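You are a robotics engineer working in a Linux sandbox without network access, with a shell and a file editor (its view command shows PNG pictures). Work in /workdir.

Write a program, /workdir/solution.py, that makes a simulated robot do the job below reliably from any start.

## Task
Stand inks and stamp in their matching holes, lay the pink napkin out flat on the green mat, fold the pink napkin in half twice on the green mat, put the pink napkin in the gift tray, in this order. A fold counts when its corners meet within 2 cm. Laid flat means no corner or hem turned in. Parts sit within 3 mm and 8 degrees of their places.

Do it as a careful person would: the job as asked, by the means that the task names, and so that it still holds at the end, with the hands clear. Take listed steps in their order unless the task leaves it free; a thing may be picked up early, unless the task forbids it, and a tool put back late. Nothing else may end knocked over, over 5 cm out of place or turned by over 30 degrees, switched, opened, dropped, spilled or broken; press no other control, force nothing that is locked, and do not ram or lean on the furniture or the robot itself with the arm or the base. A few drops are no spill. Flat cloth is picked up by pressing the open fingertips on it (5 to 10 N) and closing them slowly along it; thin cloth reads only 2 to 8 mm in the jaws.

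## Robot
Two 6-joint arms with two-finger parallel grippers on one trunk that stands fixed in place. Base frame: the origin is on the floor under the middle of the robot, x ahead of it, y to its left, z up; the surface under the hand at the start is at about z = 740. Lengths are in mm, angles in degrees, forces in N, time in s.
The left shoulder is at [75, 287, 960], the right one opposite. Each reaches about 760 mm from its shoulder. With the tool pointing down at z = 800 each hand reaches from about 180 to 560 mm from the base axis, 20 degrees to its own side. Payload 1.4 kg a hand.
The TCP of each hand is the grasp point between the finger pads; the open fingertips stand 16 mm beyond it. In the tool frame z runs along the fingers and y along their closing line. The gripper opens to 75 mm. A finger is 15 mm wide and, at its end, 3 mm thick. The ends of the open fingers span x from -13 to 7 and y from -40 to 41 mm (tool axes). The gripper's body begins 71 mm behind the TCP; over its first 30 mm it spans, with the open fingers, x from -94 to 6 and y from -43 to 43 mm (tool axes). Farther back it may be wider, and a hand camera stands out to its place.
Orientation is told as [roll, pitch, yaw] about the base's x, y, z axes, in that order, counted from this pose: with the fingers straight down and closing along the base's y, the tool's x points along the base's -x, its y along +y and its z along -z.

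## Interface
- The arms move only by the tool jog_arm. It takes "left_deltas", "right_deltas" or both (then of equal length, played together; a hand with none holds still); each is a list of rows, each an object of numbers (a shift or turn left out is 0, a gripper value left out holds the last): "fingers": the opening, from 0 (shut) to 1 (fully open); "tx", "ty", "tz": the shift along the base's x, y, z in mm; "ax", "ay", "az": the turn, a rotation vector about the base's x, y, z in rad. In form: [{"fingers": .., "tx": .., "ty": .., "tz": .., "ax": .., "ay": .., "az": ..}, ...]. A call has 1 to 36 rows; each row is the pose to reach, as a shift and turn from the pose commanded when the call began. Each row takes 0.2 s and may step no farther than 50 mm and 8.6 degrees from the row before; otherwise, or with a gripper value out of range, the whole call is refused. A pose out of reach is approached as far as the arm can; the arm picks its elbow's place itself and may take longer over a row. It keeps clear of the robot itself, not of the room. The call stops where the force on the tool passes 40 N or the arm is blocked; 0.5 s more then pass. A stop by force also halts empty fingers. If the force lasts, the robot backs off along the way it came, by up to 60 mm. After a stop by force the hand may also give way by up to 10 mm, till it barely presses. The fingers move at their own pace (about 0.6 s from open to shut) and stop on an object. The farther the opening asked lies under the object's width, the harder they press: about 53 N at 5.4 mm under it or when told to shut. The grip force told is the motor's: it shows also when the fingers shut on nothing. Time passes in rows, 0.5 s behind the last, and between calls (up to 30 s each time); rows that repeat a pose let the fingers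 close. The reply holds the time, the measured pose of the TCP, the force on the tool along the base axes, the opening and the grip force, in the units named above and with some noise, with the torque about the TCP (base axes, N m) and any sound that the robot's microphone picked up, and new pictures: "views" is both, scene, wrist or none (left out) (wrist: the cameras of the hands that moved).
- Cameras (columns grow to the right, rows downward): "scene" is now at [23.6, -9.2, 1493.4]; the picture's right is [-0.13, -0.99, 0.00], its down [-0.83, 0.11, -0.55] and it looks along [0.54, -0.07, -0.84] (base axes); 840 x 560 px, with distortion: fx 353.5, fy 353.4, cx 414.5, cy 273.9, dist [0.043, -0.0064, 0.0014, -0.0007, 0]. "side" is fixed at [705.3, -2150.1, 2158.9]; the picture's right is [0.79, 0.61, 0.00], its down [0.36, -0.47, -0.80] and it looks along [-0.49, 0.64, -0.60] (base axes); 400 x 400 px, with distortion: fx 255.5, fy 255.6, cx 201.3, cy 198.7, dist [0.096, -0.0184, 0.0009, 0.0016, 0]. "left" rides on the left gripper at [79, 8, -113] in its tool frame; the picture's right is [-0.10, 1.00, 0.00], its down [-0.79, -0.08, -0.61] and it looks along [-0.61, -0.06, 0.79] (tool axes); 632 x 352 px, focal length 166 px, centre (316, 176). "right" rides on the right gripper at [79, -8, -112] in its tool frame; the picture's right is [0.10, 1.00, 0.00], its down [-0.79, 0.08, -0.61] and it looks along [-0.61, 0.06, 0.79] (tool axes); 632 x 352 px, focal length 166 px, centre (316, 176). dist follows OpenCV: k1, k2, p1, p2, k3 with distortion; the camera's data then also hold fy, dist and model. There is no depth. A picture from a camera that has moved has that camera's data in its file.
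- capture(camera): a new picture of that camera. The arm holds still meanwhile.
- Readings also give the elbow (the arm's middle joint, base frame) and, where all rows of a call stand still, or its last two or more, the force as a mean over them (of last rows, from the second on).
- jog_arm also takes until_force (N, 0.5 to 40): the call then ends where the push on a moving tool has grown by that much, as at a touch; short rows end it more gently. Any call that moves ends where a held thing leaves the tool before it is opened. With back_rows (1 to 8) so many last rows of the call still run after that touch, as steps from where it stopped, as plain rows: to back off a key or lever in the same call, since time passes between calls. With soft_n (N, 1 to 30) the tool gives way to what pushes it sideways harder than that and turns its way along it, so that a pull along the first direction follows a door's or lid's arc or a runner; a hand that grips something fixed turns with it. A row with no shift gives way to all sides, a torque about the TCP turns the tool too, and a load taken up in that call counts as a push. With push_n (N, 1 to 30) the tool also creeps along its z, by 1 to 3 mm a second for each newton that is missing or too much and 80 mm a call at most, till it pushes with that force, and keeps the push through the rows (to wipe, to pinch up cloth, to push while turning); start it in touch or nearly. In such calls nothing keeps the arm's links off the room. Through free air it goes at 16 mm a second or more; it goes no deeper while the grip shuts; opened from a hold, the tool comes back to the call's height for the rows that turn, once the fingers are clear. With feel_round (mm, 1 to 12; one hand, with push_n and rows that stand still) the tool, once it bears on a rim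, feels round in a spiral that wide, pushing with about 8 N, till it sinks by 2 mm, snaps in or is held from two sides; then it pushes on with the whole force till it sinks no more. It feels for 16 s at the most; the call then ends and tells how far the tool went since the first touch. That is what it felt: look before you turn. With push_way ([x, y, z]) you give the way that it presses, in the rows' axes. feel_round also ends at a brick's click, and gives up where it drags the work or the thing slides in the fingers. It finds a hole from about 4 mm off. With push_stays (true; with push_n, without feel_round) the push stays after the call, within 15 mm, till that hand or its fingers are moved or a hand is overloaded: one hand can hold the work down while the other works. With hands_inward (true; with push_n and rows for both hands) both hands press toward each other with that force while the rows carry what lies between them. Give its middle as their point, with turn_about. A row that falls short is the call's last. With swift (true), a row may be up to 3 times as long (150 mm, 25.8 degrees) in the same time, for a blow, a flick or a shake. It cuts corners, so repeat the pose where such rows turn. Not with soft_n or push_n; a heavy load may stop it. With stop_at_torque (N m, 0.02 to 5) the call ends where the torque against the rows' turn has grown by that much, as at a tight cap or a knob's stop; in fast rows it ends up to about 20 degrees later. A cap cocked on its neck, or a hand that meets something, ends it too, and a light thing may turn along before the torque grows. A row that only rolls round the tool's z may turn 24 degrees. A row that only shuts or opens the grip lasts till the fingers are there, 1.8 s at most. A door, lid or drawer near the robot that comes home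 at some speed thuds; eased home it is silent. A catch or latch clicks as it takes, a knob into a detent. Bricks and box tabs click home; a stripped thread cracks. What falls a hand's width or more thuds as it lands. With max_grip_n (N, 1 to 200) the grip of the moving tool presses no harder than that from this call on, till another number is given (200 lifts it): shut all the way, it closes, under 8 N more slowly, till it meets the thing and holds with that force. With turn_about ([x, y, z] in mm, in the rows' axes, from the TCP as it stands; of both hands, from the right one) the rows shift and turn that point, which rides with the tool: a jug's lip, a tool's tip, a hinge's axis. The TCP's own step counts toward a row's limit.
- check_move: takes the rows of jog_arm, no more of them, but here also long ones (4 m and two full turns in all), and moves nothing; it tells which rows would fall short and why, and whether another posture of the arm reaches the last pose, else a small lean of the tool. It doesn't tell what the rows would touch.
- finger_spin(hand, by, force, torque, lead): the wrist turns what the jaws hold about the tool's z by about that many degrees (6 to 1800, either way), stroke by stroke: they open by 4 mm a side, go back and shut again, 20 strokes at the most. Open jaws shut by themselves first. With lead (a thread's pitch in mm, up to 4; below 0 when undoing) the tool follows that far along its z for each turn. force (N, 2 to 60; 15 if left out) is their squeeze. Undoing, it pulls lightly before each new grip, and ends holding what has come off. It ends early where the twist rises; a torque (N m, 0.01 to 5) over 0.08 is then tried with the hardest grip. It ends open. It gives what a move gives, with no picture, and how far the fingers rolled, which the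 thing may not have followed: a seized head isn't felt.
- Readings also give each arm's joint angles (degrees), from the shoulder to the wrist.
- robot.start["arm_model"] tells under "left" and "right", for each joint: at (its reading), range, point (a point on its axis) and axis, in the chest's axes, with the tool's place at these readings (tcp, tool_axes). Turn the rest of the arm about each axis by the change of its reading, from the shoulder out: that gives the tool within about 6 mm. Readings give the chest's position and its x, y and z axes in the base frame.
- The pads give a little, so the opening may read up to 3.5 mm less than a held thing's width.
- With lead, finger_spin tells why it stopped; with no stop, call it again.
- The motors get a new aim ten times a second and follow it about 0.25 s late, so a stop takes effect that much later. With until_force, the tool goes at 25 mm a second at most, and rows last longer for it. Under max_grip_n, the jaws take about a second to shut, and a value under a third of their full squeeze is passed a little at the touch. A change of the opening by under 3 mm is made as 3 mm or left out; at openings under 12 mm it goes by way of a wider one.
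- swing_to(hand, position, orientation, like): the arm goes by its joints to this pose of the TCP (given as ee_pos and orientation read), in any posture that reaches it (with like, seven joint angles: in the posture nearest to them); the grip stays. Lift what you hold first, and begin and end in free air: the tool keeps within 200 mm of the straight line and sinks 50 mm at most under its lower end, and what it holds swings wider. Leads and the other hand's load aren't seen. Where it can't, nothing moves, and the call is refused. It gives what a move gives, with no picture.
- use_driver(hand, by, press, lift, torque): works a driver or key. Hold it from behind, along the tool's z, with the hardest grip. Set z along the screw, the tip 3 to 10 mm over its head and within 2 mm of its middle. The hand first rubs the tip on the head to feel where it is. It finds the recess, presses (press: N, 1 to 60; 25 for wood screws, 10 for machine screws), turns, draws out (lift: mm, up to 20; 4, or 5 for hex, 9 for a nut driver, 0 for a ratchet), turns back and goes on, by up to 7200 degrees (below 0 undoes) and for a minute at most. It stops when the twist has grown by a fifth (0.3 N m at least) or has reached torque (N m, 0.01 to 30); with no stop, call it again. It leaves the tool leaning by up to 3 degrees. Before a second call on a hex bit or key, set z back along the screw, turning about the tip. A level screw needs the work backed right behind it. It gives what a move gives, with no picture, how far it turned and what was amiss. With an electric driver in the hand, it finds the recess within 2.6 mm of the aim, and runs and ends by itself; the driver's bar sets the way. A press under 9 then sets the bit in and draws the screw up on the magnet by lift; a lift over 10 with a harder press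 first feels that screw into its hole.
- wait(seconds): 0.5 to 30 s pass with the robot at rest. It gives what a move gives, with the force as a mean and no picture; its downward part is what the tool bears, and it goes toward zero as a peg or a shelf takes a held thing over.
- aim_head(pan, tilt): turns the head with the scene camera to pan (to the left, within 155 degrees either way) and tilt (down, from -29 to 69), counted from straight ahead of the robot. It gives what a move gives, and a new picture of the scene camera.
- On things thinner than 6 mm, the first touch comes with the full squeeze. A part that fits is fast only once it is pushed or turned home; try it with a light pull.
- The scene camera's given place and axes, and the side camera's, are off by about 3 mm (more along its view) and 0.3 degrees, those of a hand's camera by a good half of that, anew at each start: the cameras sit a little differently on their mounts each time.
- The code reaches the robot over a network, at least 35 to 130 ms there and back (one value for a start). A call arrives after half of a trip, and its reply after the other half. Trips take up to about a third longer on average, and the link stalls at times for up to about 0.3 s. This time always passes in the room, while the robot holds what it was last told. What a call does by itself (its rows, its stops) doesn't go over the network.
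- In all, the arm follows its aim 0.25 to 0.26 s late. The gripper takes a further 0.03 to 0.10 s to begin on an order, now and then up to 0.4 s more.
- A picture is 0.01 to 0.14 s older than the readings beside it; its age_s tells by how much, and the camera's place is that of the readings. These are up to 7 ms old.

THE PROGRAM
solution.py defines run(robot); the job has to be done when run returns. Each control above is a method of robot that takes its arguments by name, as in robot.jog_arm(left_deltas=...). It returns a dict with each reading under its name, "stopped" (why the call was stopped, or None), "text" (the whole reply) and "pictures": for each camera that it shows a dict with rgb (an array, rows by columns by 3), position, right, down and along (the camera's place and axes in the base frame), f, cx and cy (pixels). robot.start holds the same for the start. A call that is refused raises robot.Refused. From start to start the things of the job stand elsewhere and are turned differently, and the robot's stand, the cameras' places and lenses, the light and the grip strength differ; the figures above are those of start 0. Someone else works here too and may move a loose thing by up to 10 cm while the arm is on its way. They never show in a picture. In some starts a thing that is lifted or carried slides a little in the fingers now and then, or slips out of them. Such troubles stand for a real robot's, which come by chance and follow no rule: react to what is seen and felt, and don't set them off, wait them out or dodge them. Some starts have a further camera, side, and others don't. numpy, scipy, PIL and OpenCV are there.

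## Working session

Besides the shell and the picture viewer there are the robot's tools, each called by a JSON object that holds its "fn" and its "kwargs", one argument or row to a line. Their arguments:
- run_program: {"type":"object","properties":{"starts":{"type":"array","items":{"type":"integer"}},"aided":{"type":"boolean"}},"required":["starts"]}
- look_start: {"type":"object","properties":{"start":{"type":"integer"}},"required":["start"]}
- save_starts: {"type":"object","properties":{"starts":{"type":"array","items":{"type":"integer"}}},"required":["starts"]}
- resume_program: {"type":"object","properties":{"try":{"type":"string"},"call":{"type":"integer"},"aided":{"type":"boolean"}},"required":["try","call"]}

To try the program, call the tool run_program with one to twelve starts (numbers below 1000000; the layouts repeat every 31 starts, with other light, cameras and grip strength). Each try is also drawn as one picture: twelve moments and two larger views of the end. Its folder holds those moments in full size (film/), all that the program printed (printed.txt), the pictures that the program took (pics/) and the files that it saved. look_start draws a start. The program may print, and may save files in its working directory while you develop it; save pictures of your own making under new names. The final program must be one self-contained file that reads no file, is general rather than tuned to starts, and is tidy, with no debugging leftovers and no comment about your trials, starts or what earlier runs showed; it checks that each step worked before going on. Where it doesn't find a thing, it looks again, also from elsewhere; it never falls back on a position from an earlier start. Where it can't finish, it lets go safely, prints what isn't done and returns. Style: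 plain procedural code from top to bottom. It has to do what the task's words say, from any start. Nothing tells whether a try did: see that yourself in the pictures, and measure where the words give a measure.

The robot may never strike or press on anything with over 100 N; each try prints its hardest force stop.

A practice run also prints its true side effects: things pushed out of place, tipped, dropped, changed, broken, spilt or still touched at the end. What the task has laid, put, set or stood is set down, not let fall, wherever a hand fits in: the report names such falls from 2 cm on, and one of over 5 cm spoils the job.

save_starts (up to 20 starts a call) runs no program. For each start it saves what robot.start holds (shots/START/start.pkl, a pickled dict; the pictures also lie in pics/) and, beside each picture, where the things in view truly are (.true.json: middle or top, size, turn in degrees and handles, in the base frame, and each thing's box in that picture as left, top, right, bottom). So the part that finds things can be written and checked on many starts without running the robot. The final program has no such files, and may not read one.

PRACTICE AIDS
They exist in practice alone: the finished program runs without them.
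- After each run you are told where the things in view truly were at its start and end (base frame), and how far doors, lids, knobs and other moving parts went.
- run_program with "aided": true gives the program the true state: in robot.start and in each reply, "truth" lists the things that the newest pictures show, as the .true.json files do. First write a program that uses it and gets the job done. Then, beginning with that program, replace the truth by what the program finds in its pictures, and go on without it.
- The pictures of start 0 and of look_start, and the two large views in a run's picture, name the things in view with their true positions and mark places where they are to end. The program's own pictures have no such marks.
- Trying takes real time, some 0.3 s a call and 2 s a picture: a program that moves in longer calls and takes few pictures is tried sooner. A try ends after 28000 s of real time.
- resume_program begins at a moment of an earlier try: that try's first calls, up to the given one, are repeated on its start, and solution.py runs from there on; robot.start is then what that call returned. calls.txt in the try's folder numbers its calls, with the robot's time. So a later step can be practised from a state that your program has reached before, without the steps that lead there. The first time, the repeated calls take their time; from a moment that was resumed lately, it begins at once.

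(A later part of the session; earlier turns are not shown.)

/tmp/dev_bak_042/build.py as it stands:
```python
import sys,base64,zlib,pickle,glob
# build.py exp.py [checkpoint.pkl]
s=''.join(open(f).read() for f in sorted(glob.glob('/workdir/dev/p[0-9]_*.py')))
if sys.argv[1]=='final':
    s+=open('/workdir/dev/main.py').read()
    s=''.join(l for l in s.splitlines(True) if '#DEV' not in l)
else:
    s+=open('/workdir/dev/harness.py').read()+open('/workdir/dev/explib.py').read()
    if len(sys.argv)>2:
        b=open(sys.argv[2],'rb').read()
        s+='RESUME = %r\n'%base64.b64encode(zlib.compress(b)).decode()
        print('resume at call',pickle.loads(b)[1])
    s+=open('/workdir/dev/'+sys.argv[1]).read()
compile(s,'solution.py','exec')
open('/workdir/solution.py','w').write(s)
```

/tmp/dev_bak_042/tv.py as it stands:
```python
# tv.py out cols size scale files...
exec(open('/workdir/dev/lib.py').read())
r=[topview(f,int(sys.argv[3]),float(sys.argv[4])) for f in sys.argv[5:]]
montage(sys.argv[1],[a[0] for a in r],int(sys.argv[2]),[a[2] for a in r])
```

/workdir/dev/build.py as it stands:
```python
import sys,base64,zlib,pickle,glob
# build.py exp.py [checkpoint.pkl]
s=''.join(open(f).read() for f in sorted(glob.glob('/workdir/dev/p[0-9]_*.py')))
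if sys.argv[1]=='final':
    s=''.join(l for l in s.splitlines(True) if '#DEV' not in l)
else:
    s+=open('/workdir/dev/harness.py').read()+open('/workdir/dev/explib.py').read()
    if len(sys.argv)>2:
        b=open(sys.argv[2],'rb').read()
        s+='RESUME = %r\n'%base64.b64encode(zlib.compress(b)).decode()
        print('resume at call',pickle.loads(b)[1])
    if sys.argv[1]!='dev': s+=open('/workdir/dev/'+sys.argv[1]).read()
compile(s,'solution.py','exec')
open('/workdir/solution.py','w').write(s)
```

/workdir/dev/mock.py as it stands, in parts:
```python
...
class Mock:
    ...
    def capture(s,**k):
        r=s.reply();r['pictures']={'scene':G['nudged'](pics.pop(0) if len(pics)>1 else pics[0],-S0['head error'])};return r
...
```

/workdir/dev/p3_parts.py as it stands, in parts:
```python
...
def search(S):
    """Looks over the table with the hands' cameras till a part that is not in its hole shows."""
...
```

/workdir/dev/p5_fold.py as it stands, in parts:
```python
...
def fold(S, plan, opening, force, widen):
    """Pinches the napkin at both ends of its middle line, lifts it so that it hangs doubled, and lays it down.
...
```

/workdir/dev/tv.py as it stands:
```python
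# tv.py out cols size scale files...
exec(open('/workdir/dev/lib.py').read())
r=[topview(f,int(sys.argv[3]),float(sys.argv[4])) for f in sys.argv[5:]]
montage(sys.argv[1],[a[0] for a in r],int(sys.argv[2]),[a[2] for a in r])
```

```bash
cd /workdir/dev; cat > t53.py <<'E'
import glob,re,ast,numpy as np
for d in sorted(glob.glob('../runs/0[6-9]*_start*')):
    try: L=open(d+'/printed.txt').read().split('\n')
    except: continue
    last=None;f1=None
    for i,l in enumerate(L):
        if re.match(r'\[.*?\] fold \d',l): last=i
        m=re.search(r'JUDGE fold(\d) \[(.*?)\]',l)
        if not m: continue
        g=np.array(m[2].split(),int)
        if m[1]=='1': f1=np.sort(g)[1];n=0;continue
        if last is None: continue
        seg=L[last:i];h=re.search(r'(\{.*\})',L[last]);h=ast.literal_eval(h[1]) if h else None
        p=[re.search(r'pinch (\d+) (\d+).*(\[[\d., ]+\])$',x).groups() for x in seg if re.search(r'\] pinch \d',x)]
        st=sum('left the tool' in x for x in seg);n+=1
        hang=[re.search(r'hanging \[\[.*?\], (\[.*?\])\] (\[.*?\])',x).groups() for x in seg if ' hanging ' in x]
        print(d[8:11],d[17:].ljust(2),'n',n,'f1',f1,[int(v[2]) for v in h.values()],p,'stops',st,*(hang[0] if hang else ()),'->',g.max() if g.max()<280 else '-')
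E
python3 t53.py | tr -d "'" | cut -c1-150
```

```text
072 2  n 1 f1 310 [22, 22] [] stops 2 [151, 150, -157, -156] [25 16 18 26] -> -
076 2  n 1 f1 39 [22, 22] [] stops 3 -> -
077 2  n 1 f1 7 [22, 19] [] stops 0 -> -
078 2  n 1 f1 7 [36, 12] [] stops 1 [-71, -64, -80, -73] [22  8 20 22] -> 24
082 0  n 1 f1 16 [40, 4] [(70, 10, [2.9, 3.6])] stops 0 [-62, -63, -67, -65] [ 8 28 10 11] -> 18
082 1  n 1 f1 15 [36, 4] [(70, 10, [12.6, 2.4])] stops 1 [-109, -91, -92, -84] [ 2 16 17 17] -> 52
082 1  n 1 f1 28 [36, 4] [(70, 10, [13.6, 2.4])] stops 1 [-98, -85, -109, -94] [27 26 32 16] -> 25
082 10 n 1 f1 15 [36, 8] [(70, 10, [2.4, 8.7])] stops 2 [-69, 13, -17, -77] [17  2  1 31] -> 83
082 11 n 1 f1 24 [40, 12] [(70, 10, [2.1, 3.0])] stops 0 [-88, -44, -42, -78] [24 29  1 16] -> 59
082 11 n 1 f1 17 [36, 16] [(70, 10, [2.5, 2.8])] stops 0 [-65, -48, -66, -62] [38 16 20 38] -> 45
082 13 n 1 f1 8 [40, 12] [(70, 10, [2.4, 3.2])] stops 2 [-89, -77, -74, -76] [17 24 22 25] -> 16
082 15 n 1 f1 10 [40, 4] [(70, 10, [2.3, 2.7])] stops 0 [-77, -78, -67, -73] [27 33 15 27] -> 19
082 16 n 1 f1 30 [36, 4] [(70, 10, [3.0, 2.8])] stops 0 [-63, -68, -57, -67] [20 39  5 33] -> 42
082 17 n 1 f1 11 [32, 8] [(70, 10, [2.3, 2.9])] stops 0 [-69, -70, -77, -59] [ 4 13 19  5] -> 23
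082 3  n 1 f1 7 [40, 4] [(70, 10, [2.3, 3.2])] stops 0 [-89, -71, -95, -83] [20 25 18  5] -> 29
082 3  n 1 f1 27 [40, 4] [(70, 10, [2.9, 2.9])] stops 0 [-63, -50, -54, -72] [ 9 31 26 38] -> 24
082 5  n 1 f1 22 [40, 12] [(70, 10, [2.5, 3.2])] stops 1 [-69, -64, -83, -75] [ 1 28 33 16] -> 37
082 5  n 1 f1 21 [40, 4] [(70, 10, [2.5, 3.2])] stops 0 [-82, -61, -71, -76] [21 30  5 22] -> 27
082 6  n 1 f1 79 [36, 4] [(70, 10, [16.0, 3.0])] stops 1 [17, -76, -99, -83] [ 1 28 27 50] -> 116
082 7  n 1 f1 38 [40, 8] [(70, 10, [2.3, 2.5])] stops 1 [-56, -78, -78, -66] [ 9 56 26 24] -> 46
090 12 n 1 f1 9 [36, 4] [(70, 10, [2.5, 2.7])] stops 0 [-85, -73, -61, -72] [25 19 -1 11] -> 42
090 12 n 1 f1 11 [36, 4] [(70, 10, [2.2, 2.7])] stops 1 [-70, -65, -75, -80] [19 20 27 45] -> 30
090 14 n 1 f1 5 [36, 8] [(70, 10, [2.4, 2.6])] stops 1 [-85, -72, -70, -72] [42 20 15 27] -> 22
090 14 n 1 f1 7 [36, 4] [(70, 10, [2.8, 3.8])] stops 0 [-66, -72, -73, -73] [22 20 20 45] -> 19
090 18 n 1 f1 21 [32, 8] [(70, 10, [3.5, 3.0])] stops 0 [-76, -60, -92, -89] [20 31 39 43] -> 30
090 18 n 1 f1 12 [36, 4] [(70, 10, [2.4, 7.8])] stops 1 -> -
090 19 n 1 f1 2 [32, 8] [(70, 10, [2.5, 3.9])] stops 1 [-75, -71, -69, -70] [40 19 19 23] -> 20
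090 2  n 1 f1 11 [32, 16] [(70, 10, [2.4, 2.9])] stops 0 [-75, -86, -92, -73] [30 35 29 23] -> 29
090 31 n 1 f1 7 [40, 4] [(70, 10, [2.4, 2.7])] stops 2 [-78, -69, -69, -75] [37 17  9 27] -> 19
090 31 n 1 f1 40 [40, 4] [(70, 10, [8.6, 2.7])] stops 1 -> -
090 38 n 1 f1 12 [36, 16] [(70, 10, [2.5, 3.8])] stops 1 [-91, -84, -83, -73] [33 26 26 34] -> 8
090 38 n 1 f1 2 [40, 12] [(70, 10, [4.0, 2.7])] stops 0 [-78, -71, -76, -66] [37 25 24 25] -> 25
090 4  n 1 f1 5 [36, 16] [(70, 10, [2.9, 2.7])] stops 0 [-64, -74, -76, -68] [ 7 23 30 19] -> 16
090 48 n 1 f1 7 [36, 4] [(70, 10, [11.2, 2.4])] stops 0 -> -
090 48 n 2 f1 7 [36, 4] [(70, 10, [2.4, 3.5])] stops 0 [-79, -79, -78, -69] [24 38 31 26] -> 29
090 8  n 1 f1 5 [40, 12] [(70, 10, [2.4, 2.6])] stops 2 [-59, -72, -76, -75] [ 1 19 29 17] -> 50
090 8  n 1 f1 20 [40, 8] [(70, 10, [2.2, 7.8])] stops 3 -> 256
090 9  n 1 f1 19 [36, 4] [(70, 10, [12.7, 2.7])] stops 0 -> -
090 9  n 2 f1 19 [36, 4] [(70, 10, [12.7, 2.5])] stops 1 -> -
090 9  n 3 f1 19 [36, 4] [(70, 10, [14.0, 3.6])] stops 0 -> -
092 34 n 1 f1 7 [36, 16] [(50, 9, [2.1, 7.4])] stops 0 [-56, 33, 7, -76] [24  2  2 30] -> 135
092 34 n 1 f1 11 [40, 16] [(50, 9, [1.7, 2.0])] stops 1 [79, -59, -76, 53] [ 1 16 14  1] -> 182
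092 36 n 1 f1 21 [28, 24] [(50, 9, [2.2, 2.8])] stops 1 [-74, -43, -52, -68] [28 31 -1 24] -> 44
092 37 n 1 f1 2 [40, 20] [(50, 9, [1.9, 8.4])] stops 1 [-37, 111, 74, -60] [16 -1  2 26] -> 211
092 42 n 1 f1 5 [32, 24] [(50, 9, [2.4, 2.9])] stops 1 [-54, -67, -81, -80] [17 40 18 15] -> 32
092 42 n 1 f1 9 [32, 24] [(50, 9, [2.4, 7.7])] stops 1 [-27, -66, -84, -28] [-1 40 29 -1] -> 88
092 44 n 1 f1 12 [40, 16] [(50, 9, [9.1, 2.7])] stops 0 [-80, -69, -79, -57] [25 39 29  4] -> 43
092 46 n 1 f1 13 [36, 16] [(50, 9, [2.3, 8.2])] stops 1 [-60, -89, -102, -63] [18 33 27  5] -> 68
092 47 n 1 f1 2 [40, 8] [(50, 9, [2.8, 2.8])] stops 0 [-71, -57, -73, -78] [17 32 15 15] -> 21
092 50 n 1 f1 21 [28, 24] [(50, 9, [2.9, 3.1])] stops 0 [-65, -68, -66, -61] [22 45 15 14] -> 29
```

```bash
cd /workdir/dev; cat > t54.py <<'E'
import glob,re,ast,numpy as np
for d in sorted(glob.glob('../runs/091_start*')):
    for l in open(d+'/printed.txt'):
        if 'TRIAL' not in l: continue
        R=eval(l.split('TRIAL',1)[1],{'np':np})
        if R['v'] not in (2,3): continue
        a=np.array(R['a']);o=np.lexsort((a[2],np.sign(a[0])));o=np.argsort(a[0]);sg=-np.sign(a[0])
        f=lambda k:((np.array(R[k])[0]-a[0])*sg)[o].round().astype(int).tolist()
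        L=round(np.abs(a[0]).mean()*2)
        if R['v']==3: print(d[17:],'n',R['n'],'L',L,'V3',R['op0'],R['to'],'F',R['F0'],'g',f('g'),'g2',f('g2'),'op',R['opening'],bool(R['F']),'c',f('c'),R['w'],'l',f('l'))
        else: print(d[17:],'n',R['n'],'L',L,'V2','g',f('g'),'g2',f('g2'),'c',f('c'),R['w'],'l',f('l'))
E
python3 t54.py | sort -k6,6 -s | tr -d ',' | cut -c1-150
```

```text
1 n 5 L 305 V2 g [0 0 0 0] g2 [0 0 0 0] c [0 0 0 0] [13.3 0.0] l [0 0 0 0]
12 n 10 L 287 V2 g [19 24 16 17] g2 [20 22 17 18] c [23 28 23 19] [3.4 3.1] l [39 45 36 32]
13 n 1 L 298 V2 g [22 22 20 20] g2 [20 22 20 20] c [18 16 26 25] [2.8 2.8] l [29 27 42 42]
14 n 1 L 299 V2 g [26 26 13 12] g2 [26 25 17 16] c [33 30 19 15] [4.1 5.0] l [39 35 44 37]
2 n 8 L 292 V2 g [19 27 12 10] g2 [19 27 13 10] c [35 45 22 11] [2.6 3.3] l [40 49 37 21]
12 n 3 L 294 V3 72 30 F 5 g [10 11 8 6] g2 [10 11 7 6] op 56 False c [19 19 18 16] [14.4 3.8] l [19 19 18 17]
12 n 14 L 287 V3 60 0 F 18 g [14 17 16 15] g2 [7 10 14 14] op 56 True c [26 34 40 28] [3.6 2.9] l [44 48 47 36]
13 n 0 L 313 V3 72 30 F 18 g [15 15 12 13] g2 [13 12 10 11] op 56 True c [46 40 35 29] [2.4 2.4] l [62 54 46 41]
13 n 7 L 291 V3 60 15 F 18 g [15 14 7 10] g2 [15 14 5 8] op 56 True c [27 24 50 26] [3.2 4.4] l [40 35 51 37]
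14 n 3 L 287 V3 72 15 F 18 g [18 14 16 16] g2 [12 8 9 8] op 44 True c [30 17 22 21] [3.6 8.6] l [36 23 36 36]
14 n 4 L 308 V3 72 30 F 5 g [14 12 8 9] g2 [14 11 6 7] op 44 True c [26 24 25 23] [16.3 3.7] l [34 33 40 37]
19 n 1 L 288 V3 60 15 F 5 g [8 12 12 10] g2 [4 7 8 7] op 56 True c [29 28 29 24] [3.9 3.1] l [33 35 42 38]
19 n 6 L 287 V3 60 15 F 5 g [13 13 8 8] g2 [12 13 2 2] op 44 True c [20 17 20 17] [4.2 4.5] l [28 28 32 24]
19 n 8 L 240 V3 60 30 F 18 g [-1 2 1 3] g2 [0 2 0 1] op 44 True c [-7 5 9 8] [15.7 8.7] l [-6 4 18 10]
2 n 6 L 290 V3 72 0 F 5 g [7 10 8 8] g2 [0 4 6 6] op 56 False c [12 17 27 24] [2.4 2.9] l [34 39 35 32]
2 n 7 L 293 V3 72 0 F 5 g [26 12 11 8] g2 [24 11 1 -3] op 56 False c [43 33 7 2] [2.9 4.0] l [60 50 22 18]Traceback (most recent call last):
  File "/workdir/dev/t54.py", line 5, in <module>
    R=eval(l.split('TRIAL',1)[1],{'np':np})
  File "<string>", line 1
    ',R);grip(S,{'left':22});sweep([(frame,(-39,16,stages[-1][2]))],step=10);S['last']=frame;look_at_fold(S)
                                                                                    ^
SyntaxError: unterminated string literal (detected at line 1)
```

```bash
cd /workdir/dev; cat > t55.py <<'E'
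import glob,re,ast,numpy as np
def get(seg,key):
    for x in seg:
        m=re.search(key+r' (\[\[.*?\]\]) \[(.*?)\]',x)
        if m: return np.vstack([ast.literal_eval(m[1]),np.array(m[2].split(),float)])
for d in sorted(glob.glob('../runs/0[89]*_start*')):
    try: L=open(d+'/printed.txt').read().split('\n')
    except: continue
    last=None
    for i,l in enumerate(L):
        if re.match(r'\[.*?\] fold \d',l): last=i
        m=re.search(r'JUDGE fold2 \[(.*?)\] rect \[(.*?)\].* (\[\[.*\]\]) \[(.*?)\]',l)
        if not m or last is None: continue
        seg=L[last:i];b,p=get(seg,'before'),get(seg,'pinched');g=np.array(m[1].split(),int).max()
        if p is None or g>55: continue
        e=np.vstack([ast.literal_eval(m[3]),np.array(m[4].split(),float)])
        o=[0,3,1,2] if 0 else None
        plus=[k for k in range(4) if b[0,k]>0];minus=[k for k in range(4) if b[0,k]<0]
        adj=lambda k:[j for j in minus if (j-k)%4 in (1,3)][0]
        plus.sort(key=lambda k:-(b[2,k]+b[2,adj(k)]));o=plus+[adj(k) for k in plus]
        I=lambda v:' '.join('%3d'%x for x in v)
        print(d[8:11],d[17:].ljust(2),'b',I(abs(b[0,o])),'| p',I(abs(p[0,o])),'| x',I(e[0,o]),'| y',I(e[1,o]),'| z',I(e[2,o]),'|',g,m[2])
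E
python3 t55.py
```

```text
082 0  b 154 160 158 152 | p 109 121 122 119 | x 174 184 175 179 | y -76 -74 -78 -73 | z  20   5   2   5 | 18 159 162
082 1  b 161 154 153 159 | p 124 125 127 145 | x 123 122 112 145 | y -100 -99 -70 -110 | z   8   7   1   1 | 52 155 179
082 1  b 135 154 149 157 | p 105 121 112 124 | x 112 116 106 124 | y -90 -115 -112 -101 | z   5  12   3   7 | 25 152 173
082 11 b 145 155 152 152 | p 122 118 113 110 | x 137 131 118  95 | y -47 -67 -71 -63 | z   9   1   9   5 | 45 163 176
082 13 b 156 151 151 157 | p 119 117 120 127 | x 126 124 123 127 | y -67 -66 -79 -79 | z  13  11   1   2 | 16 160 162
082 15 b 152 159 163 157 | p 122 131 135 132 | x 135 147 128 134 | y -71 -61 -66 -61 | z   9   6   1   1 | 19 162 170
082 16 b 165 149 135 163 | p 126 114 105 136 | x 127 115 100 140 | y -62 -63 -61 -50 | z  18   7   9   1 | 42 168 168
082 17 b 157 157 156 157 | p 120 124 130 137 | x 132 135 125 140 | y -69 -64 -47 -64 | z   4   3   1   1 | 23 155 162
082 3  b 158 158 158 158 | p 128 137 125 126 | x 134 147 117 132 | y -68 -59 -61 -75 | z   3   1   0   2 | 29 160 165
082 3  b 161 150 141 166 | p 128 116 108 129 | x 130 120 122 140 | y -46 -64 -42 -52 | z  17  12   6   1 | 24 157 167
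082 5  b 151 146 160 158 | p 119 118 114 128 | x 115 121 133 143 | y -79 -61 -63 -55 | z   8  18   1   1 | 37 159 170
082 5  b 159 152 142 161 | p 130 130 107 129 | x 131 130 112 139 | y -71 -67 -62 -66 | z  12  10   3   1 | 27 159 163
082 7  b 164 146 135 166 | p 118 120  98 139 | x 128 130 100 137 | y -66 -48 -63 -34 | z   9   1   1   1 | 46 166 171
090 12 b 159 151 154 158 | p 112 124 124 133 | x 108 120 122 137 | y -100 -84 -77 -69 | z   6   2   1   1 | 42 164 181
090 12 b 149 160 159 151 | p 102 110 123 126 | x 100 116 120 127 | y -87 -88 -83 -73 | z  14  13   3  12 | 30 163 164
090 14 b 159 158 153 158 | p 111 125 123 133 | x 124 141 126 141 | y -73 -59 -64 -58 | z   1   4   1   3 | 22 166 170
090 14 b 153 158 159 154 | p 113 125 124 123 | x 118 134 131 134 | y -80 -72 -78 -74 | z   3  11   1   5 | 19 163 165
090 18 b 153 156 160 145 | p 104 108 122 112 | x 109 109 124 115 | y -89 -93 -80 -64 | z   7   5   4  13 | 30 163 170
090 19 b 154 156 154 155 | p 104 119 121 124 | x 113 132 128 130 | y -80 -73 -69 -69 | z   1   3   1   2 | 20 162 171
090 2  b 160 154 152 158 | p 122 122 109 115 | x 128 129 111 118 | y -74 -77 -93 -92 | z  20   1   5   7 | 29 158 170
090 31 b 157 154 152 159 | p 124 134 127 139 | x 124 139 122 139 | y -75 -67 -77 -70 | z   1   2   1   1 | 19 161 168
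090 38 b 158 159 149 157 | p 126 126 115 123 | x 128 133 125 132 | y -73 -67 -67 -68 | z   2   1   1   1 | 8 165 166
090 38 b 156 154 156 155 | p 105 120 126 126 | x 117 131 125 129 | y -87 -66 -78 -77 | z   9   9   1   1 | 25 165 167
090 4  b 155 158 155 161 | p 121 125 125 136 | x 121 123 122 136 | y -77 -79 -74 -70 | z   3   2   1   1 | 16 162 163
090 48 b 150 147 130 149 | p 123 124 106 120 | x 128 130 103 127 | y -73 -69 -80 -78 | z  12   1   8   1 | 29 165 167
090 8  b 159 156 155 159 | p 103 122 126 144 | x 119 132 128 158 | y -74 -59 -68 -43 | z   2   4   1   1 | 50 167 186
092 36 b 143 159 160 158 | p 123 144 128 127 | x 128 159 122 129 | y -53 -62 -86 -79 | z   6   1   1   1 | 44 170 178
092 42 b 156 160 159 154 | p 122 133 140 139 | x 131 147 144 151 | y -55 -40 -72 -67 | z   3   3   2   3 | 32 163 173
092 44 b 154 159 149 159 | p 135 144 118 124 | x 138 157 118 129 | y -85 -66 -84 -85 | z   1   5   2   1 | 43 163 175
092 47 b 154 156 157 159 | p 130 139 144 144 | x 131 146 138 144 | y -67 -76 -85 -84 | z   6   3   2   3 | 21 161 165
092 50 b 149 160 160 156 | p 120 140 142 139 | x 122 143 141 145 | y -74 -76 -77 -73 | z  21   2   2   2 | 29 160 164
```

```bash
cd /workdir/runs; for s in 32 41 48 49 36 50; do echo "== $s"; grep RESULT 092_start$s/printed.txt | sed -E 's/^\[[0-9]+ [0-9]+s r([0-9]+)\] RESULT (\S+) .*area ([0-9.]+) rough (\S+).*/\1:\2:\3:\4/' | sed -E 's/:0\.([0-9]{2})[0-9]/:\1/; s/\.[0-9]$//; s/:inf//' | tr '\n' ' '; echo; done; echo; for d in 090_start* 091_start* 092_start*; do echo -n "${d:0:3}_${d:9}:"; grep -m1 -E 'checkpoint flat|\] fold [0-9]' $d/printed.txt | sed -E 's/^\[[0-9]+ [0-9]+s r([0-9]+)\].*/\1/' | tr '\n' ' '; done
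```

```text
== 32
402:None:27 641:open:71 748:hang:94:18 776:ironF:93:19 804:pull:95:21 833:ironN:94:20 884:combN:97:18 938:combF:98:22 1042:spread:91:26 1178:spread:85:44 1209:ironF:87:44 1236:pull:89:42 1260:ironN:90:36 1316:combF:92:32 1382:combN:91:33 1510:spread:88:36 1534:ironF:88:35 1558:pull:89:38 1584:ironN:89:32 1630:combN:91:32 1676:combF:92:27 1750:spread:92:23 1772:ironN:93:21 1797:pull:99:20 1826:ironF:99:14 1885:combN:99:14 1944:combF:1.004:13 2017:spread:98:15 2040:ironN:98:13 2065:pull:1.005:14 2089:ironF:99:14 2133:combN:1.010:13 
== 41
395:None:30 604:open:40 848:open:42 1030:open:40 1230:open:39 1575:open:48 1665:hang:91:27 1746:spread:96:16 1774:ironN:97:12 1799:pull:99:14 1824:ironF:97:12 1847:stretch:97:13 1870:stretch:98:13 1922:combN:99:13 1969:combF:1.002:13 2058:spread:95:13 2077:ironF:98:12 2101:pull:99:13 2123:ironN:99:8 
== 48
384:None:22 613:open:34 866:open:77 1029:hang:95:14 1053:ironN:96:11 1080:pull:95:18 1101:ironF:97:10 1141:combN:99:10 1191:combF:99:10 1208:pull:99:10 1227:pull:99:10 1350:spread:95:13 1374:ironN:96:13 1393:pull:98:12 1418:ironF:98:11 1436:pull:99:12 1483:combN:99:13 1528:combF:1.002:13 1590:spread:89:31 1607:ironN:90:31 1625:pull:96:16 1641:pull:99:13 1660:pull:1.004:13 1681:ironF:1.003:13 1718:combN:1.004:13 1763:combF:1.012:13 1841:spread:99:13 1865:ironN:99:13 1885:pull:1.007:13 1909:ironF:1.005:13 1948:combN:1.012:12 1992:combF:1.015:12 2009:pull:1.015:12 2028:pull:1.014:12 2089:spread:97:13 2111:ironN:98:13 2127:pull:1.001:13 2150:ironF:1.005:13 
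== 49
388:None:28 457:open:30 670:open:44 941:open:73 1039:hang:77 1141:hang:74 1244:hang:85:44 1324:open:32 1560:open:44 1733:open:32 1923:open:36 2107:open:48 
== 36
418:None:34 604:open:83:51 700:spread:93:31 788:spread:99:10 811:ironN:99:8 837:pull:1.020:8 863:ironF:1.017:8 918:combN:1.017:8 1003:spread:1.020:8 1032:ironF:1.025:8 1066:pull:1.024:8 1089:ironN:1.026:7 1141:combN:1.025:8 1232:spread:1.018:10 1257:ironN:1.024:8 1281:pull:1.029:8 1314:ironF:1.030:8 1375:combN:1.026:8 1435:combF:1.032:8 1515:spread:99:11 1539:ironF:1.003:9 1565:pull:1.011:10 1586:ironN:1.014:10 1631:combF:1.025:4 1839:fold2:27 2133:open:94:17 
== 50
354:None:27 468:open:31 799:open:64 813:hang:64 902:hang:96:10 930:ironF:98:8 956:pull:99:8 978:ironN:99:8 1007:stretch:99:8 1031:stretch:99:8 1083:combF:98:10 1107:pull:97:12 1131:pull:97:11 1182:combN:99:10 1309:spread:96:16 1335:ironF:98:17 1367:pull:98:11 1392:ironN:98:11 1436:combF:1.004:11 1477:combN:1.004:11 1540:spread:1.003:11 1559:ironF:1.004:3 1578:pull:1.006:4 1597:ironN:1.008:4 

090_12:997 090_14:917 090_18:1225 090_19:844 090_2:1100 090_31:1016 090_38:1014 090_4:767 090_47:090_48:1460 090_8:1074 090_9:1112 091_1:1291 091_11:1418 091_12:765 091_13:986 091_14:1197 091_19:883 091_2:970 091_31:998 091_38:1206 091_4:937 091_8:973 091_9:1233 092_32:092_34:1012 092_36:1632 092_37:1148 092_41:092_42:915 092_44:965 092_46:1373 092_47:1139 092_48:092_49:092_50:1601 
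```

```bash
cd /workdir/dev; f=""; for s in 32 41 48 36; do f="$f $(ls ../runs/092_start$s/p*_head_comb*.pkl | sort -t p -k2 -V | tail -1)"; done; echo $f; python3 tv.py /tmp/a.png 4 400 1.0 $f; for s in 32 41 48; do grep -E 'RESULT|blunt' ../runs/092_start$s/printed.txt | tail -2 | cut -c1-200; done
cat > exp66.py <<'E'
def run(robot):
    t=time.time()
    for k in range(8): robot.capture(camera='scene')
    print('T',round(t)%10000,round(time.time())%10000)
E
python3 build.py exp66.py
```

```text
../runs/092_start32/p927_head_combN.pkl ../runs/092_start41/p739_head_combF.pkl ../runs/092_start48/p924_head_combF.pkl ../runs/092_start36/p728_head_combF.pkl
[927 1636s r2133] RESULT combN [290 291 311 310 410 439] area 1.010 rough 13.8 depth [10. -3. -2.  2.] z [11.  8.  5.  8.]
[927 1636s r2133] blunt [ 5.  3. 20.  5.] skew -1 own [2, 3, 0, 1]
[810 1384s r2123] RESULT ironN [314 295 305 313 439 428] area 0.997 rough 8.7 depth [-2. -4. -2. -3.] z [ 1. 18.  4.  1.]
[810 1384s r2123] blunt [ 6.  5.  4. 12.] skew 3 own [2, 3, 0, 1]
[1001 1750s r2150] RESULT ironF [286 312 314 290 445 403] area 1.005 rough 13.6 depth [-2. -1. -2. 16.] z [5. 2. 1. 1.]
[1001 1750s r2150] blunt [ 0.  5.  2. 19.] skew 0 own [0, 1, 2, 3]
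```

View /tmp/a.png

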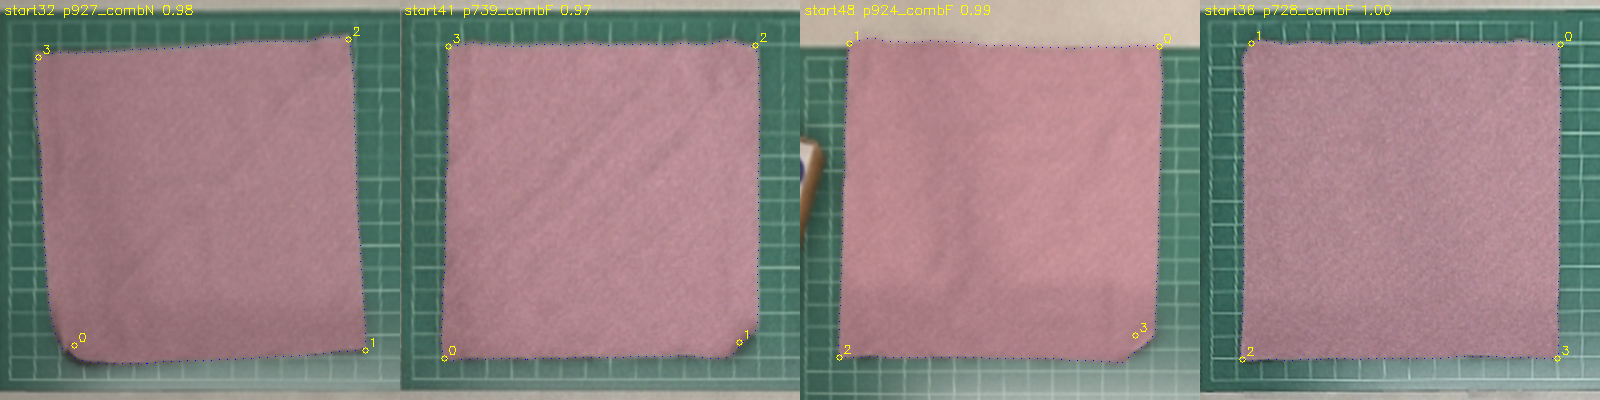

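{"fn": "run_program", "kwargs": {
  "starts": [0],
  "aided": true
}}

```text
start 0: the program ran to its end; ended at 1 s after 8 calls; force stops 0; side effects: none; picture: runs/093_start0/film.png
truly, at the start (base frame, mm): gift tray middle [485.0, 254.0, 754.0], turned 125.0 degrees; blue ink bottle middle [426.0, -380.0, 769.0], turned -170.0 degrees; red ink bottle middle [383.0, -316.0, 769.0], turned 7.0 degrees; yellow ink bottle middle [519.0, -343.0, 769.0], turned 130.0 degrees; green ink bottle middle [367.0, -524.0, 769.0], turned 126.0 degrees; snowflake stamp middle [317.0, -191.0, 767.0], turned -138.0 degrees; pink napkin middle [664.0, -273.0, 758.0], its own corners [[612.0, -191.0, 744.0], [620.0, -289.0, 741.0], [736.0, -416.0, 741.0], [676.0, -217.0, 756.0]], 24% lying open; green mat top [525.0, -50.0, 742.0], turned -90.0 degrees; gift tray top [459.0, 236.0, 745.0], turned 125.0 degrees; green album page middle [446.0, -565.0, 755.0], turned -87.0 degrees; purple album page middle [532.0, -565.0, 755.0], turned -88.0 degrees; ribbed drying rest middle [535.0, -565.0, 746.0], turned -90.0 degrees
truly, at the end (base frame, mm): gift tray middle [485.0, 254.0, 754.0], turned 125.0 degrees; blue ink bottle middle [426.0, -380.0, 769.0], turned -170.0 degrees; red ink bottle middle [383.0, -316.0, 769.0], turned 7.0 degrees; yellow ink bottle middle [519.0, -343.0, 769.0], turned 130.0 degrees; green ink bottle middle [367.0, -524.0, 769.0], turned 126.0 degrees; snowflake stamp middle [317.0, -191.0, 767.0], turned -138.0 degrees; pink napkin middle [664.0, -273.0, 758.0], its own corners [[612.0, -191.0, 744.0], [620.0, -289.0, 741.0], [736.0, -416.0, 741.0], [676.0, -217.0, 756.0]], 24% lying open; green mat top [525.0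, -50.0, 742.0], turned -90.0 degrees; gift tray top [459.0, 236.0, 745.0], turned 125.0 degrees; green album page middle [446.0, -565.0, 755.0], turned -87.0 degrees; purple album page middle [532.0, -565.0, 755.0], turned -88.0 degrees; ribbed drying rest middle [535.0, -565.0, 746.0], turned -90.0 degrees
T 8673 8682
```

{"fn": "run_program", "kwargs": {
  "starts": [1],
  "aided": true
}}

```text
start 1: the program ran to its end; ended at 0 s after 8 calls; force stops 0; side effects: none; picture: runs/094_start1/film.png
truly, at the start (base frame, mm): gift tray middle [519.0, 330.0, 754.0], turned -34.0 degrees; blue ink bottle middle [284.0, -362.0, 769.0], turned 91.0 degrees; red ink bottle middle [367.0, -340.0, 769.0], turned -122.0 degrees; yellow ink bottle middle [296.0, -278.0, 769.0], turned 63.0 degrees; green ink bottle middle [357.0, -425.0, 769.0], turned 3.0 degrees; snowflake stamp middle [275.0, -224.0, 767.0], turned -166.0 degrees; pink napkin middle [514.0, -218.0, 758.0], its own corners [[489.0, -134.0, 744.0], [484.0, -225.0, 741.0], [539.0, -379.0, 741.0], [571.0, -147.0, 743.0]], 28% lying open; green mat top [425.0, 0.0, 742.0], turned -90.0 degrees; gift tray top [537.0, 356.0, 745.0], turned -34.0 degrees; green album page middle [346.0, -515.0, 755.0], turned -87.0 degrees; purple album page middle [432.0, -515.0, 755.0], turned -88.0 degrees; ribbed drying rest middle [435.0, -515.0, 746.0], turned -90.0 degrees; red album page middle [518.0, -515.0, 755.0], turned -91.0 degrees
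truly, at the end (base frame, mm): gift tray middle [519.0, 330.0, 754.0], turned -34.0 degrees; blue ink bottle middle [284.0, -362.0, 769.0], turned 91.0 degrees; red ink bottle middle [367.0, -340.0, 769.0], turned -122.0 degrees; yellow ink bottle middle [296.0, -278.0, 769.0], turned 63.0 degrees; green ink bottle middle [357.0, -425.0, 769.0], turned 3.0 degrees; snowflake stamp middle [275.0, -224.0, 767.0], turned -166.0 degrees; pink napkin middle [514.0, -218.0, 758.0], its own corners [[489.0, -134.0, 744.0], [484.0, -225.0, 741.0], [539.0, -379.0, 741.0], [571.0, -147.0, 743.0]], 28% lying open; green mat top [425.0, 0.0, 742.0], turned -90.0 degrees; gift tray top [537.0, 356.0, 745.0], turned -34.0 degrees; green album page middle [346.0, -515.0, 755.0], turned -87.0 degrees; purple album page middle [432.0, -515.0, 755.0], turned -88.0 degrees; ribbed drying rest middle [435.0, -515.0, 746.0], turned -90.0 degrees; red album page middle [518.0, -515.0, 755.0], turned -91.0 degrees
T 8705 8714
```

```bash
cd /workdir/dev; wc -l p*.py; cat p5_fold.py
```

```text
   592 p1_base.py
   183 p2_see.py
   481 p3_parts.py
   614 p4_cloth.py
   160 p5_fold.py
   195 p6_tray.py
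    49 p7_main.py
    18 pk.py
    22 plan.py
  2314 total


# ---------------------------------------------------------------- folding the napkin

def descent(run, hang, trail):
    """The fingertips' way in laying down cloth that hangs so far, as (distance still to go, height, trail).

    It begins at a shallow slope, so that the hems are drawn out behind and not tucked under.
    """
    return (run, hang + 18, trail - 4), (hang - 14, hang - 14, trail), (24, 25, trail), (0, 14, trail)


def off_trunk(S, side, pose):
    """How far the robot itself reckons the hand's camera to be from its trunk."""
    p, R = forward(side, joints_for(S, side, *pose))
    x, _, z = p + R @ [81, 0, -118]
    return max(x - TRUNK_X, z - TRUNK_Z)


def carrying(S, side, frame, hold, ahead, height, trail):
    """The best (cost, pose) for a hand in a frame, with its fingers trailing along x by about trail degrees.

    hold is the hand's (y in the frame, yaw in the frame, lean).
    """
    aside, turn, lean = hold
    point, yaw, best = from_frame(frame, [ahead, aside], MAT_Z + height), max(np.degrees(frame[2]) + turn, -122), (np.inf, None)
    for roll in sorted(range(-48, 49, 4), key=lambda roll: abs(roll - trail)):
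        if abs(roll - trail) / 5 < best[0]:
            pose = tips_at(point, tool(yaw, lean, -np.sign(turn) * roll))
            cost = min(strain(S, side, pose, SHUT_HAND), 300 - margin(S, side, *pose)) + abs(roll - trail) / 5
            cost += 2 * max(43 - off_trunk(S, side, pose), 0)
            best = min(best, (cost, pose), key=lambda entry: entry[0])
    return best


def plan_fold(S, start, choices, opening, frames, costs, hang, trail):
    """The cheapest (cost, frame, holds, descent) for pinching in the start frame and laying down in one of these frames.

    choices lists the (cost, holds) to choose from.
    """
    def effort(frame, holds, stage):
        found = {side: carrying(S, side, frame, hold, *stage) for side, hold in holds.items()}
        return found['left'][0] + found['right'][0] + crowding(S, {side: found[side][1] for side in SIDES})

    points, options, best = hand_points(opening), [], (np.inf, None, None, None)
    for cost, holds in choices:
        poses = [{side: tips_at(from_frame(start, [0, aside], MAT_Z + z), tool(np.degrees(start[2]) + turn, lean))
                  for side, (aside, turn, lean) in holds.items()} for z in (-6, 50)]
        options.append((cost + sum(max(strain(S, side, pair[side], points) for pair in poses) for side in SIDES)
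                        + crowding(S, poses[0]), holds))
    for pinching, holds in sorted(options, key=lambda option: option[0])[:6]:
        for cost, frame in zip(costs + pinching, frames):
            cost += 2 * effort(frame, holds, (0, 14, trail)) if cost < best[0] else 0
            for short in (0, 30, 60, 90):
                if cost + short / 4 < best[0]:
                    way = descent(300 - short, hang, trail)
                    best = min(best, (cost + short / 4 + effort(frame, holds, way[0]), frame, holds, way), key=lambda entry: entry[0])
    return best


def likeliest(S, frames, footprint, extra, count=24):
    """Those of these frames, and their costs, in which a footprint lies best on the mat and clear of the tray."""
    costs = frame_costs(S, frames, footprint, [], 1.0, extra)
    return frames[np.argsort(costs)[:count]], np.sort(costs)[:count]


def plan_first_fold(S, line):
    """The (cost, frame, holds, descent, start frame) for lifting the flat napkin by its left and right edge, and laying it aslant."""
    corners = four_corners(line)
    start, half = abreast((corners[1] + corners[2]) / 2, (corners[0] + corners[3]) / 2)
    frames = grid(S['mat'][0] + np.arange(-155, 51, 15), S['mat'][1] + np.arange(-75, 181, 15), np.radians([-43, -47]))
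    far = np.linalg.norm(in_frames(frames, [(60, 0)])[:, 0] - arm_base('right'), axis=1)
    frames, costs = likeliest(S, frames, oblong(12, 108, 126), np.abs(frames[:, 1] - 60) / 15 + 3 * np.maximum(far - 505, 0), 90)
    choices = [((left + right) / 3, {'left': (half - 20, -90, left), 'right': (20 - half, 90, right)})
               for left, right in grid(range(1, 20, 6), range(1, 20, 6))]
    return *plan_fold(S, start, choices, 44, frames, costs, 149, 40), start


def plan_second_fold(S, line):
    """The same for lifting the doubled napkin by its long edges, and laying it toward the robot."""
    corners = four_corners(line)
    first = np.linalg.norm(corners - np.roll(corners, 1, 0), axis=1).argmax()
    middles = ((corners + np.roll(corners, 1, 0)) / 2)[[first, first - 2]]
    start, half = abreast(*sorted(middles, key=lambda middle: -middle[1]))
    frames = grid(np.arange(340, 461, 20), S['mat'][1] + np.arange(-120, 121, 20), np.radians([-20, -10, 0, 10]))
    frames, costs = likeliest(S, frames, oblong(-20, 140, 78), np.abs(frames - [380, -30, -0.1]) @ [0.1, 0.1, 15], 40)
    choices = [(abs(left - 28) / 4 + abs(right - 22) / 3 + 3 * max(48 - left - right, 0) + 90 - turn,
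                {'left': (half - 21, -90, left), 'right': (21 - half, turn, right)})
               for left, right, turn in grid(range(16, 45, 4), range(4, 33, 4), (90, 86, 82, 76))]
    return *plan_fold(S, start, choices, 50, frames, costs, 149, 48), start


def fold(S, plan, opening, force, widen):
    """Pinches the napkin at both ends of its middle line, lifts it so that it hangs doubled, and lays it down.

    A pinch that has missed, or has caught a lump, is spread out again.
    """
    _, frame, holds, stages, start = plan
    bites = {side: (from_frame(start, [0, aside], 0)[:2], np.degrees(start[2]) + turn, lean) for side, (aside, turn, lean) in holds.items()}
    def log(t, f): say(t, to_frame(f, corners(S)).T.round().astype(int).tolist(), (nap()[:, 2] - 742).astype(int), [width(S, side) for side in SIDES], [miss(S, side).round().astype(int).tolist() for side in SIDES])  #DEV
    say('fold', round(plan[0]), start * [1, 1, 57.3], frame * [1, 1, 57.3], {s: np.round(h).tolist() for s, h in holds.items()}, stages[0]); log('before', start); S['last'] = frame  #DEV
    if not pinch(S, bites, opening, force) or max(width(S, side) for side in SIDES) > 13:
        if press(S, bites, 3):
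            grip(S, dict.fromkeys(SIDES, np.linspace(8, opening, 6)), rows=7)
        lift_off(S)
        return
    log('pinched', start)  #DEV
    holds = {side: (aside + np.sign(aside) * widen, turn, lean) for side, (aside, turn, lean) in holds.items()}

    def sweep(way, **options):
        paths = {side: [carrying(S, side, where, hold, *stage)[1] for where, stage in way] for side, hold in holds.items()}
        return move(S, paths, **options) and all(holds_cloth(S, side) for side in SIDES)

    ahead, height, trail = stages[0]
    top = np.r_[from_frame(frame, [ahead, 0], 0)[:2], frame[2]]
    up = [(start + (top - start) * share, (0, height + 20 * (1 - share ** 2), trail * share)) for share in np.linspace(0, 1, 7)]
    if not (sweep([(start, (0, height / 2, 0)), up[0]], step=24) and sweep(up[1:], step=26, turn=5, hold=3)):
        return
    settle(S, SIDES, 4, 1)
    log('hanging', frame)  #DEV
    down = [(frame, np.add(a, np.subtract(b, a) * share)) for a, b in zip(stages, stages[1:]) for share in (0.5, 1)]
    if not sweep(down[:2], step=26, hold=1): return  #DEV
    log('touched', frame); keep(S, head_picture(S), 'hang'); down = down[2:]  #DEV
    if sweep(down, step=26, hold=2):
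        log('laid', frame)  #DEV
        S['let go at'] = [tips(S, side) for side in SIDES]
        grip(S, dict.fromkeys(SIDES, 22))
        sweep([(frame, (-opening / 2 - 4, 16, stages[-1][2]))], step=10)


def misfit(line, length, breadth):
    """By how many mm an outline differs from an oblong of this size."""
    sides = sorted(cv2.minAreaRect(np.float32(line))[1])
    return max(abs(sides[0] - breadth), abs(sides[1] - length), abs(area(line) - length * breadth) / length)


def look_at_fold(S):
    release(S, opening=26, height=14)
    line = look_at_napkin(S, z=CLOTH_Z + 2)
    judged(S, line); checkpoint(S, '%s_%d' % (S['tag'], DEV['calls']))  #DEV
    return line


def fold_twice(S):
    """Lays the napkin flat and folds it twice, beginning anew if a fold turns out badly.  Gives the packet's outline."""
    loose = []
    for count in range(8):
        line, plan = lay_flat(S, loose)
        checkpoint(S, 'flat%d' % DEV['calls']); S['tag'] = 'fold1'  #DEV
        fold(S, plan, 44, 7, 3)
        line, loose = look_at_fold(S), []
        for _ in range(2):
            if misfit(line, 316, 158) < 11 + count and (plan := plan_second_fold(S, line))[0] < 300:
                S['tag'] = 'fold2'  #DEV
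                fold(S, plan, 50, 9, -1)
                line = look_at_fold(S)
                loose = [from_frame(plan[1], [145, -75], 0)[:2]] if misfit(line, 158, 156) < 30 else []
        if loose and misfit(line, 158, 156) < 14 + count:
            return line
    raise Trouble('the folds do not come out neatly')
```

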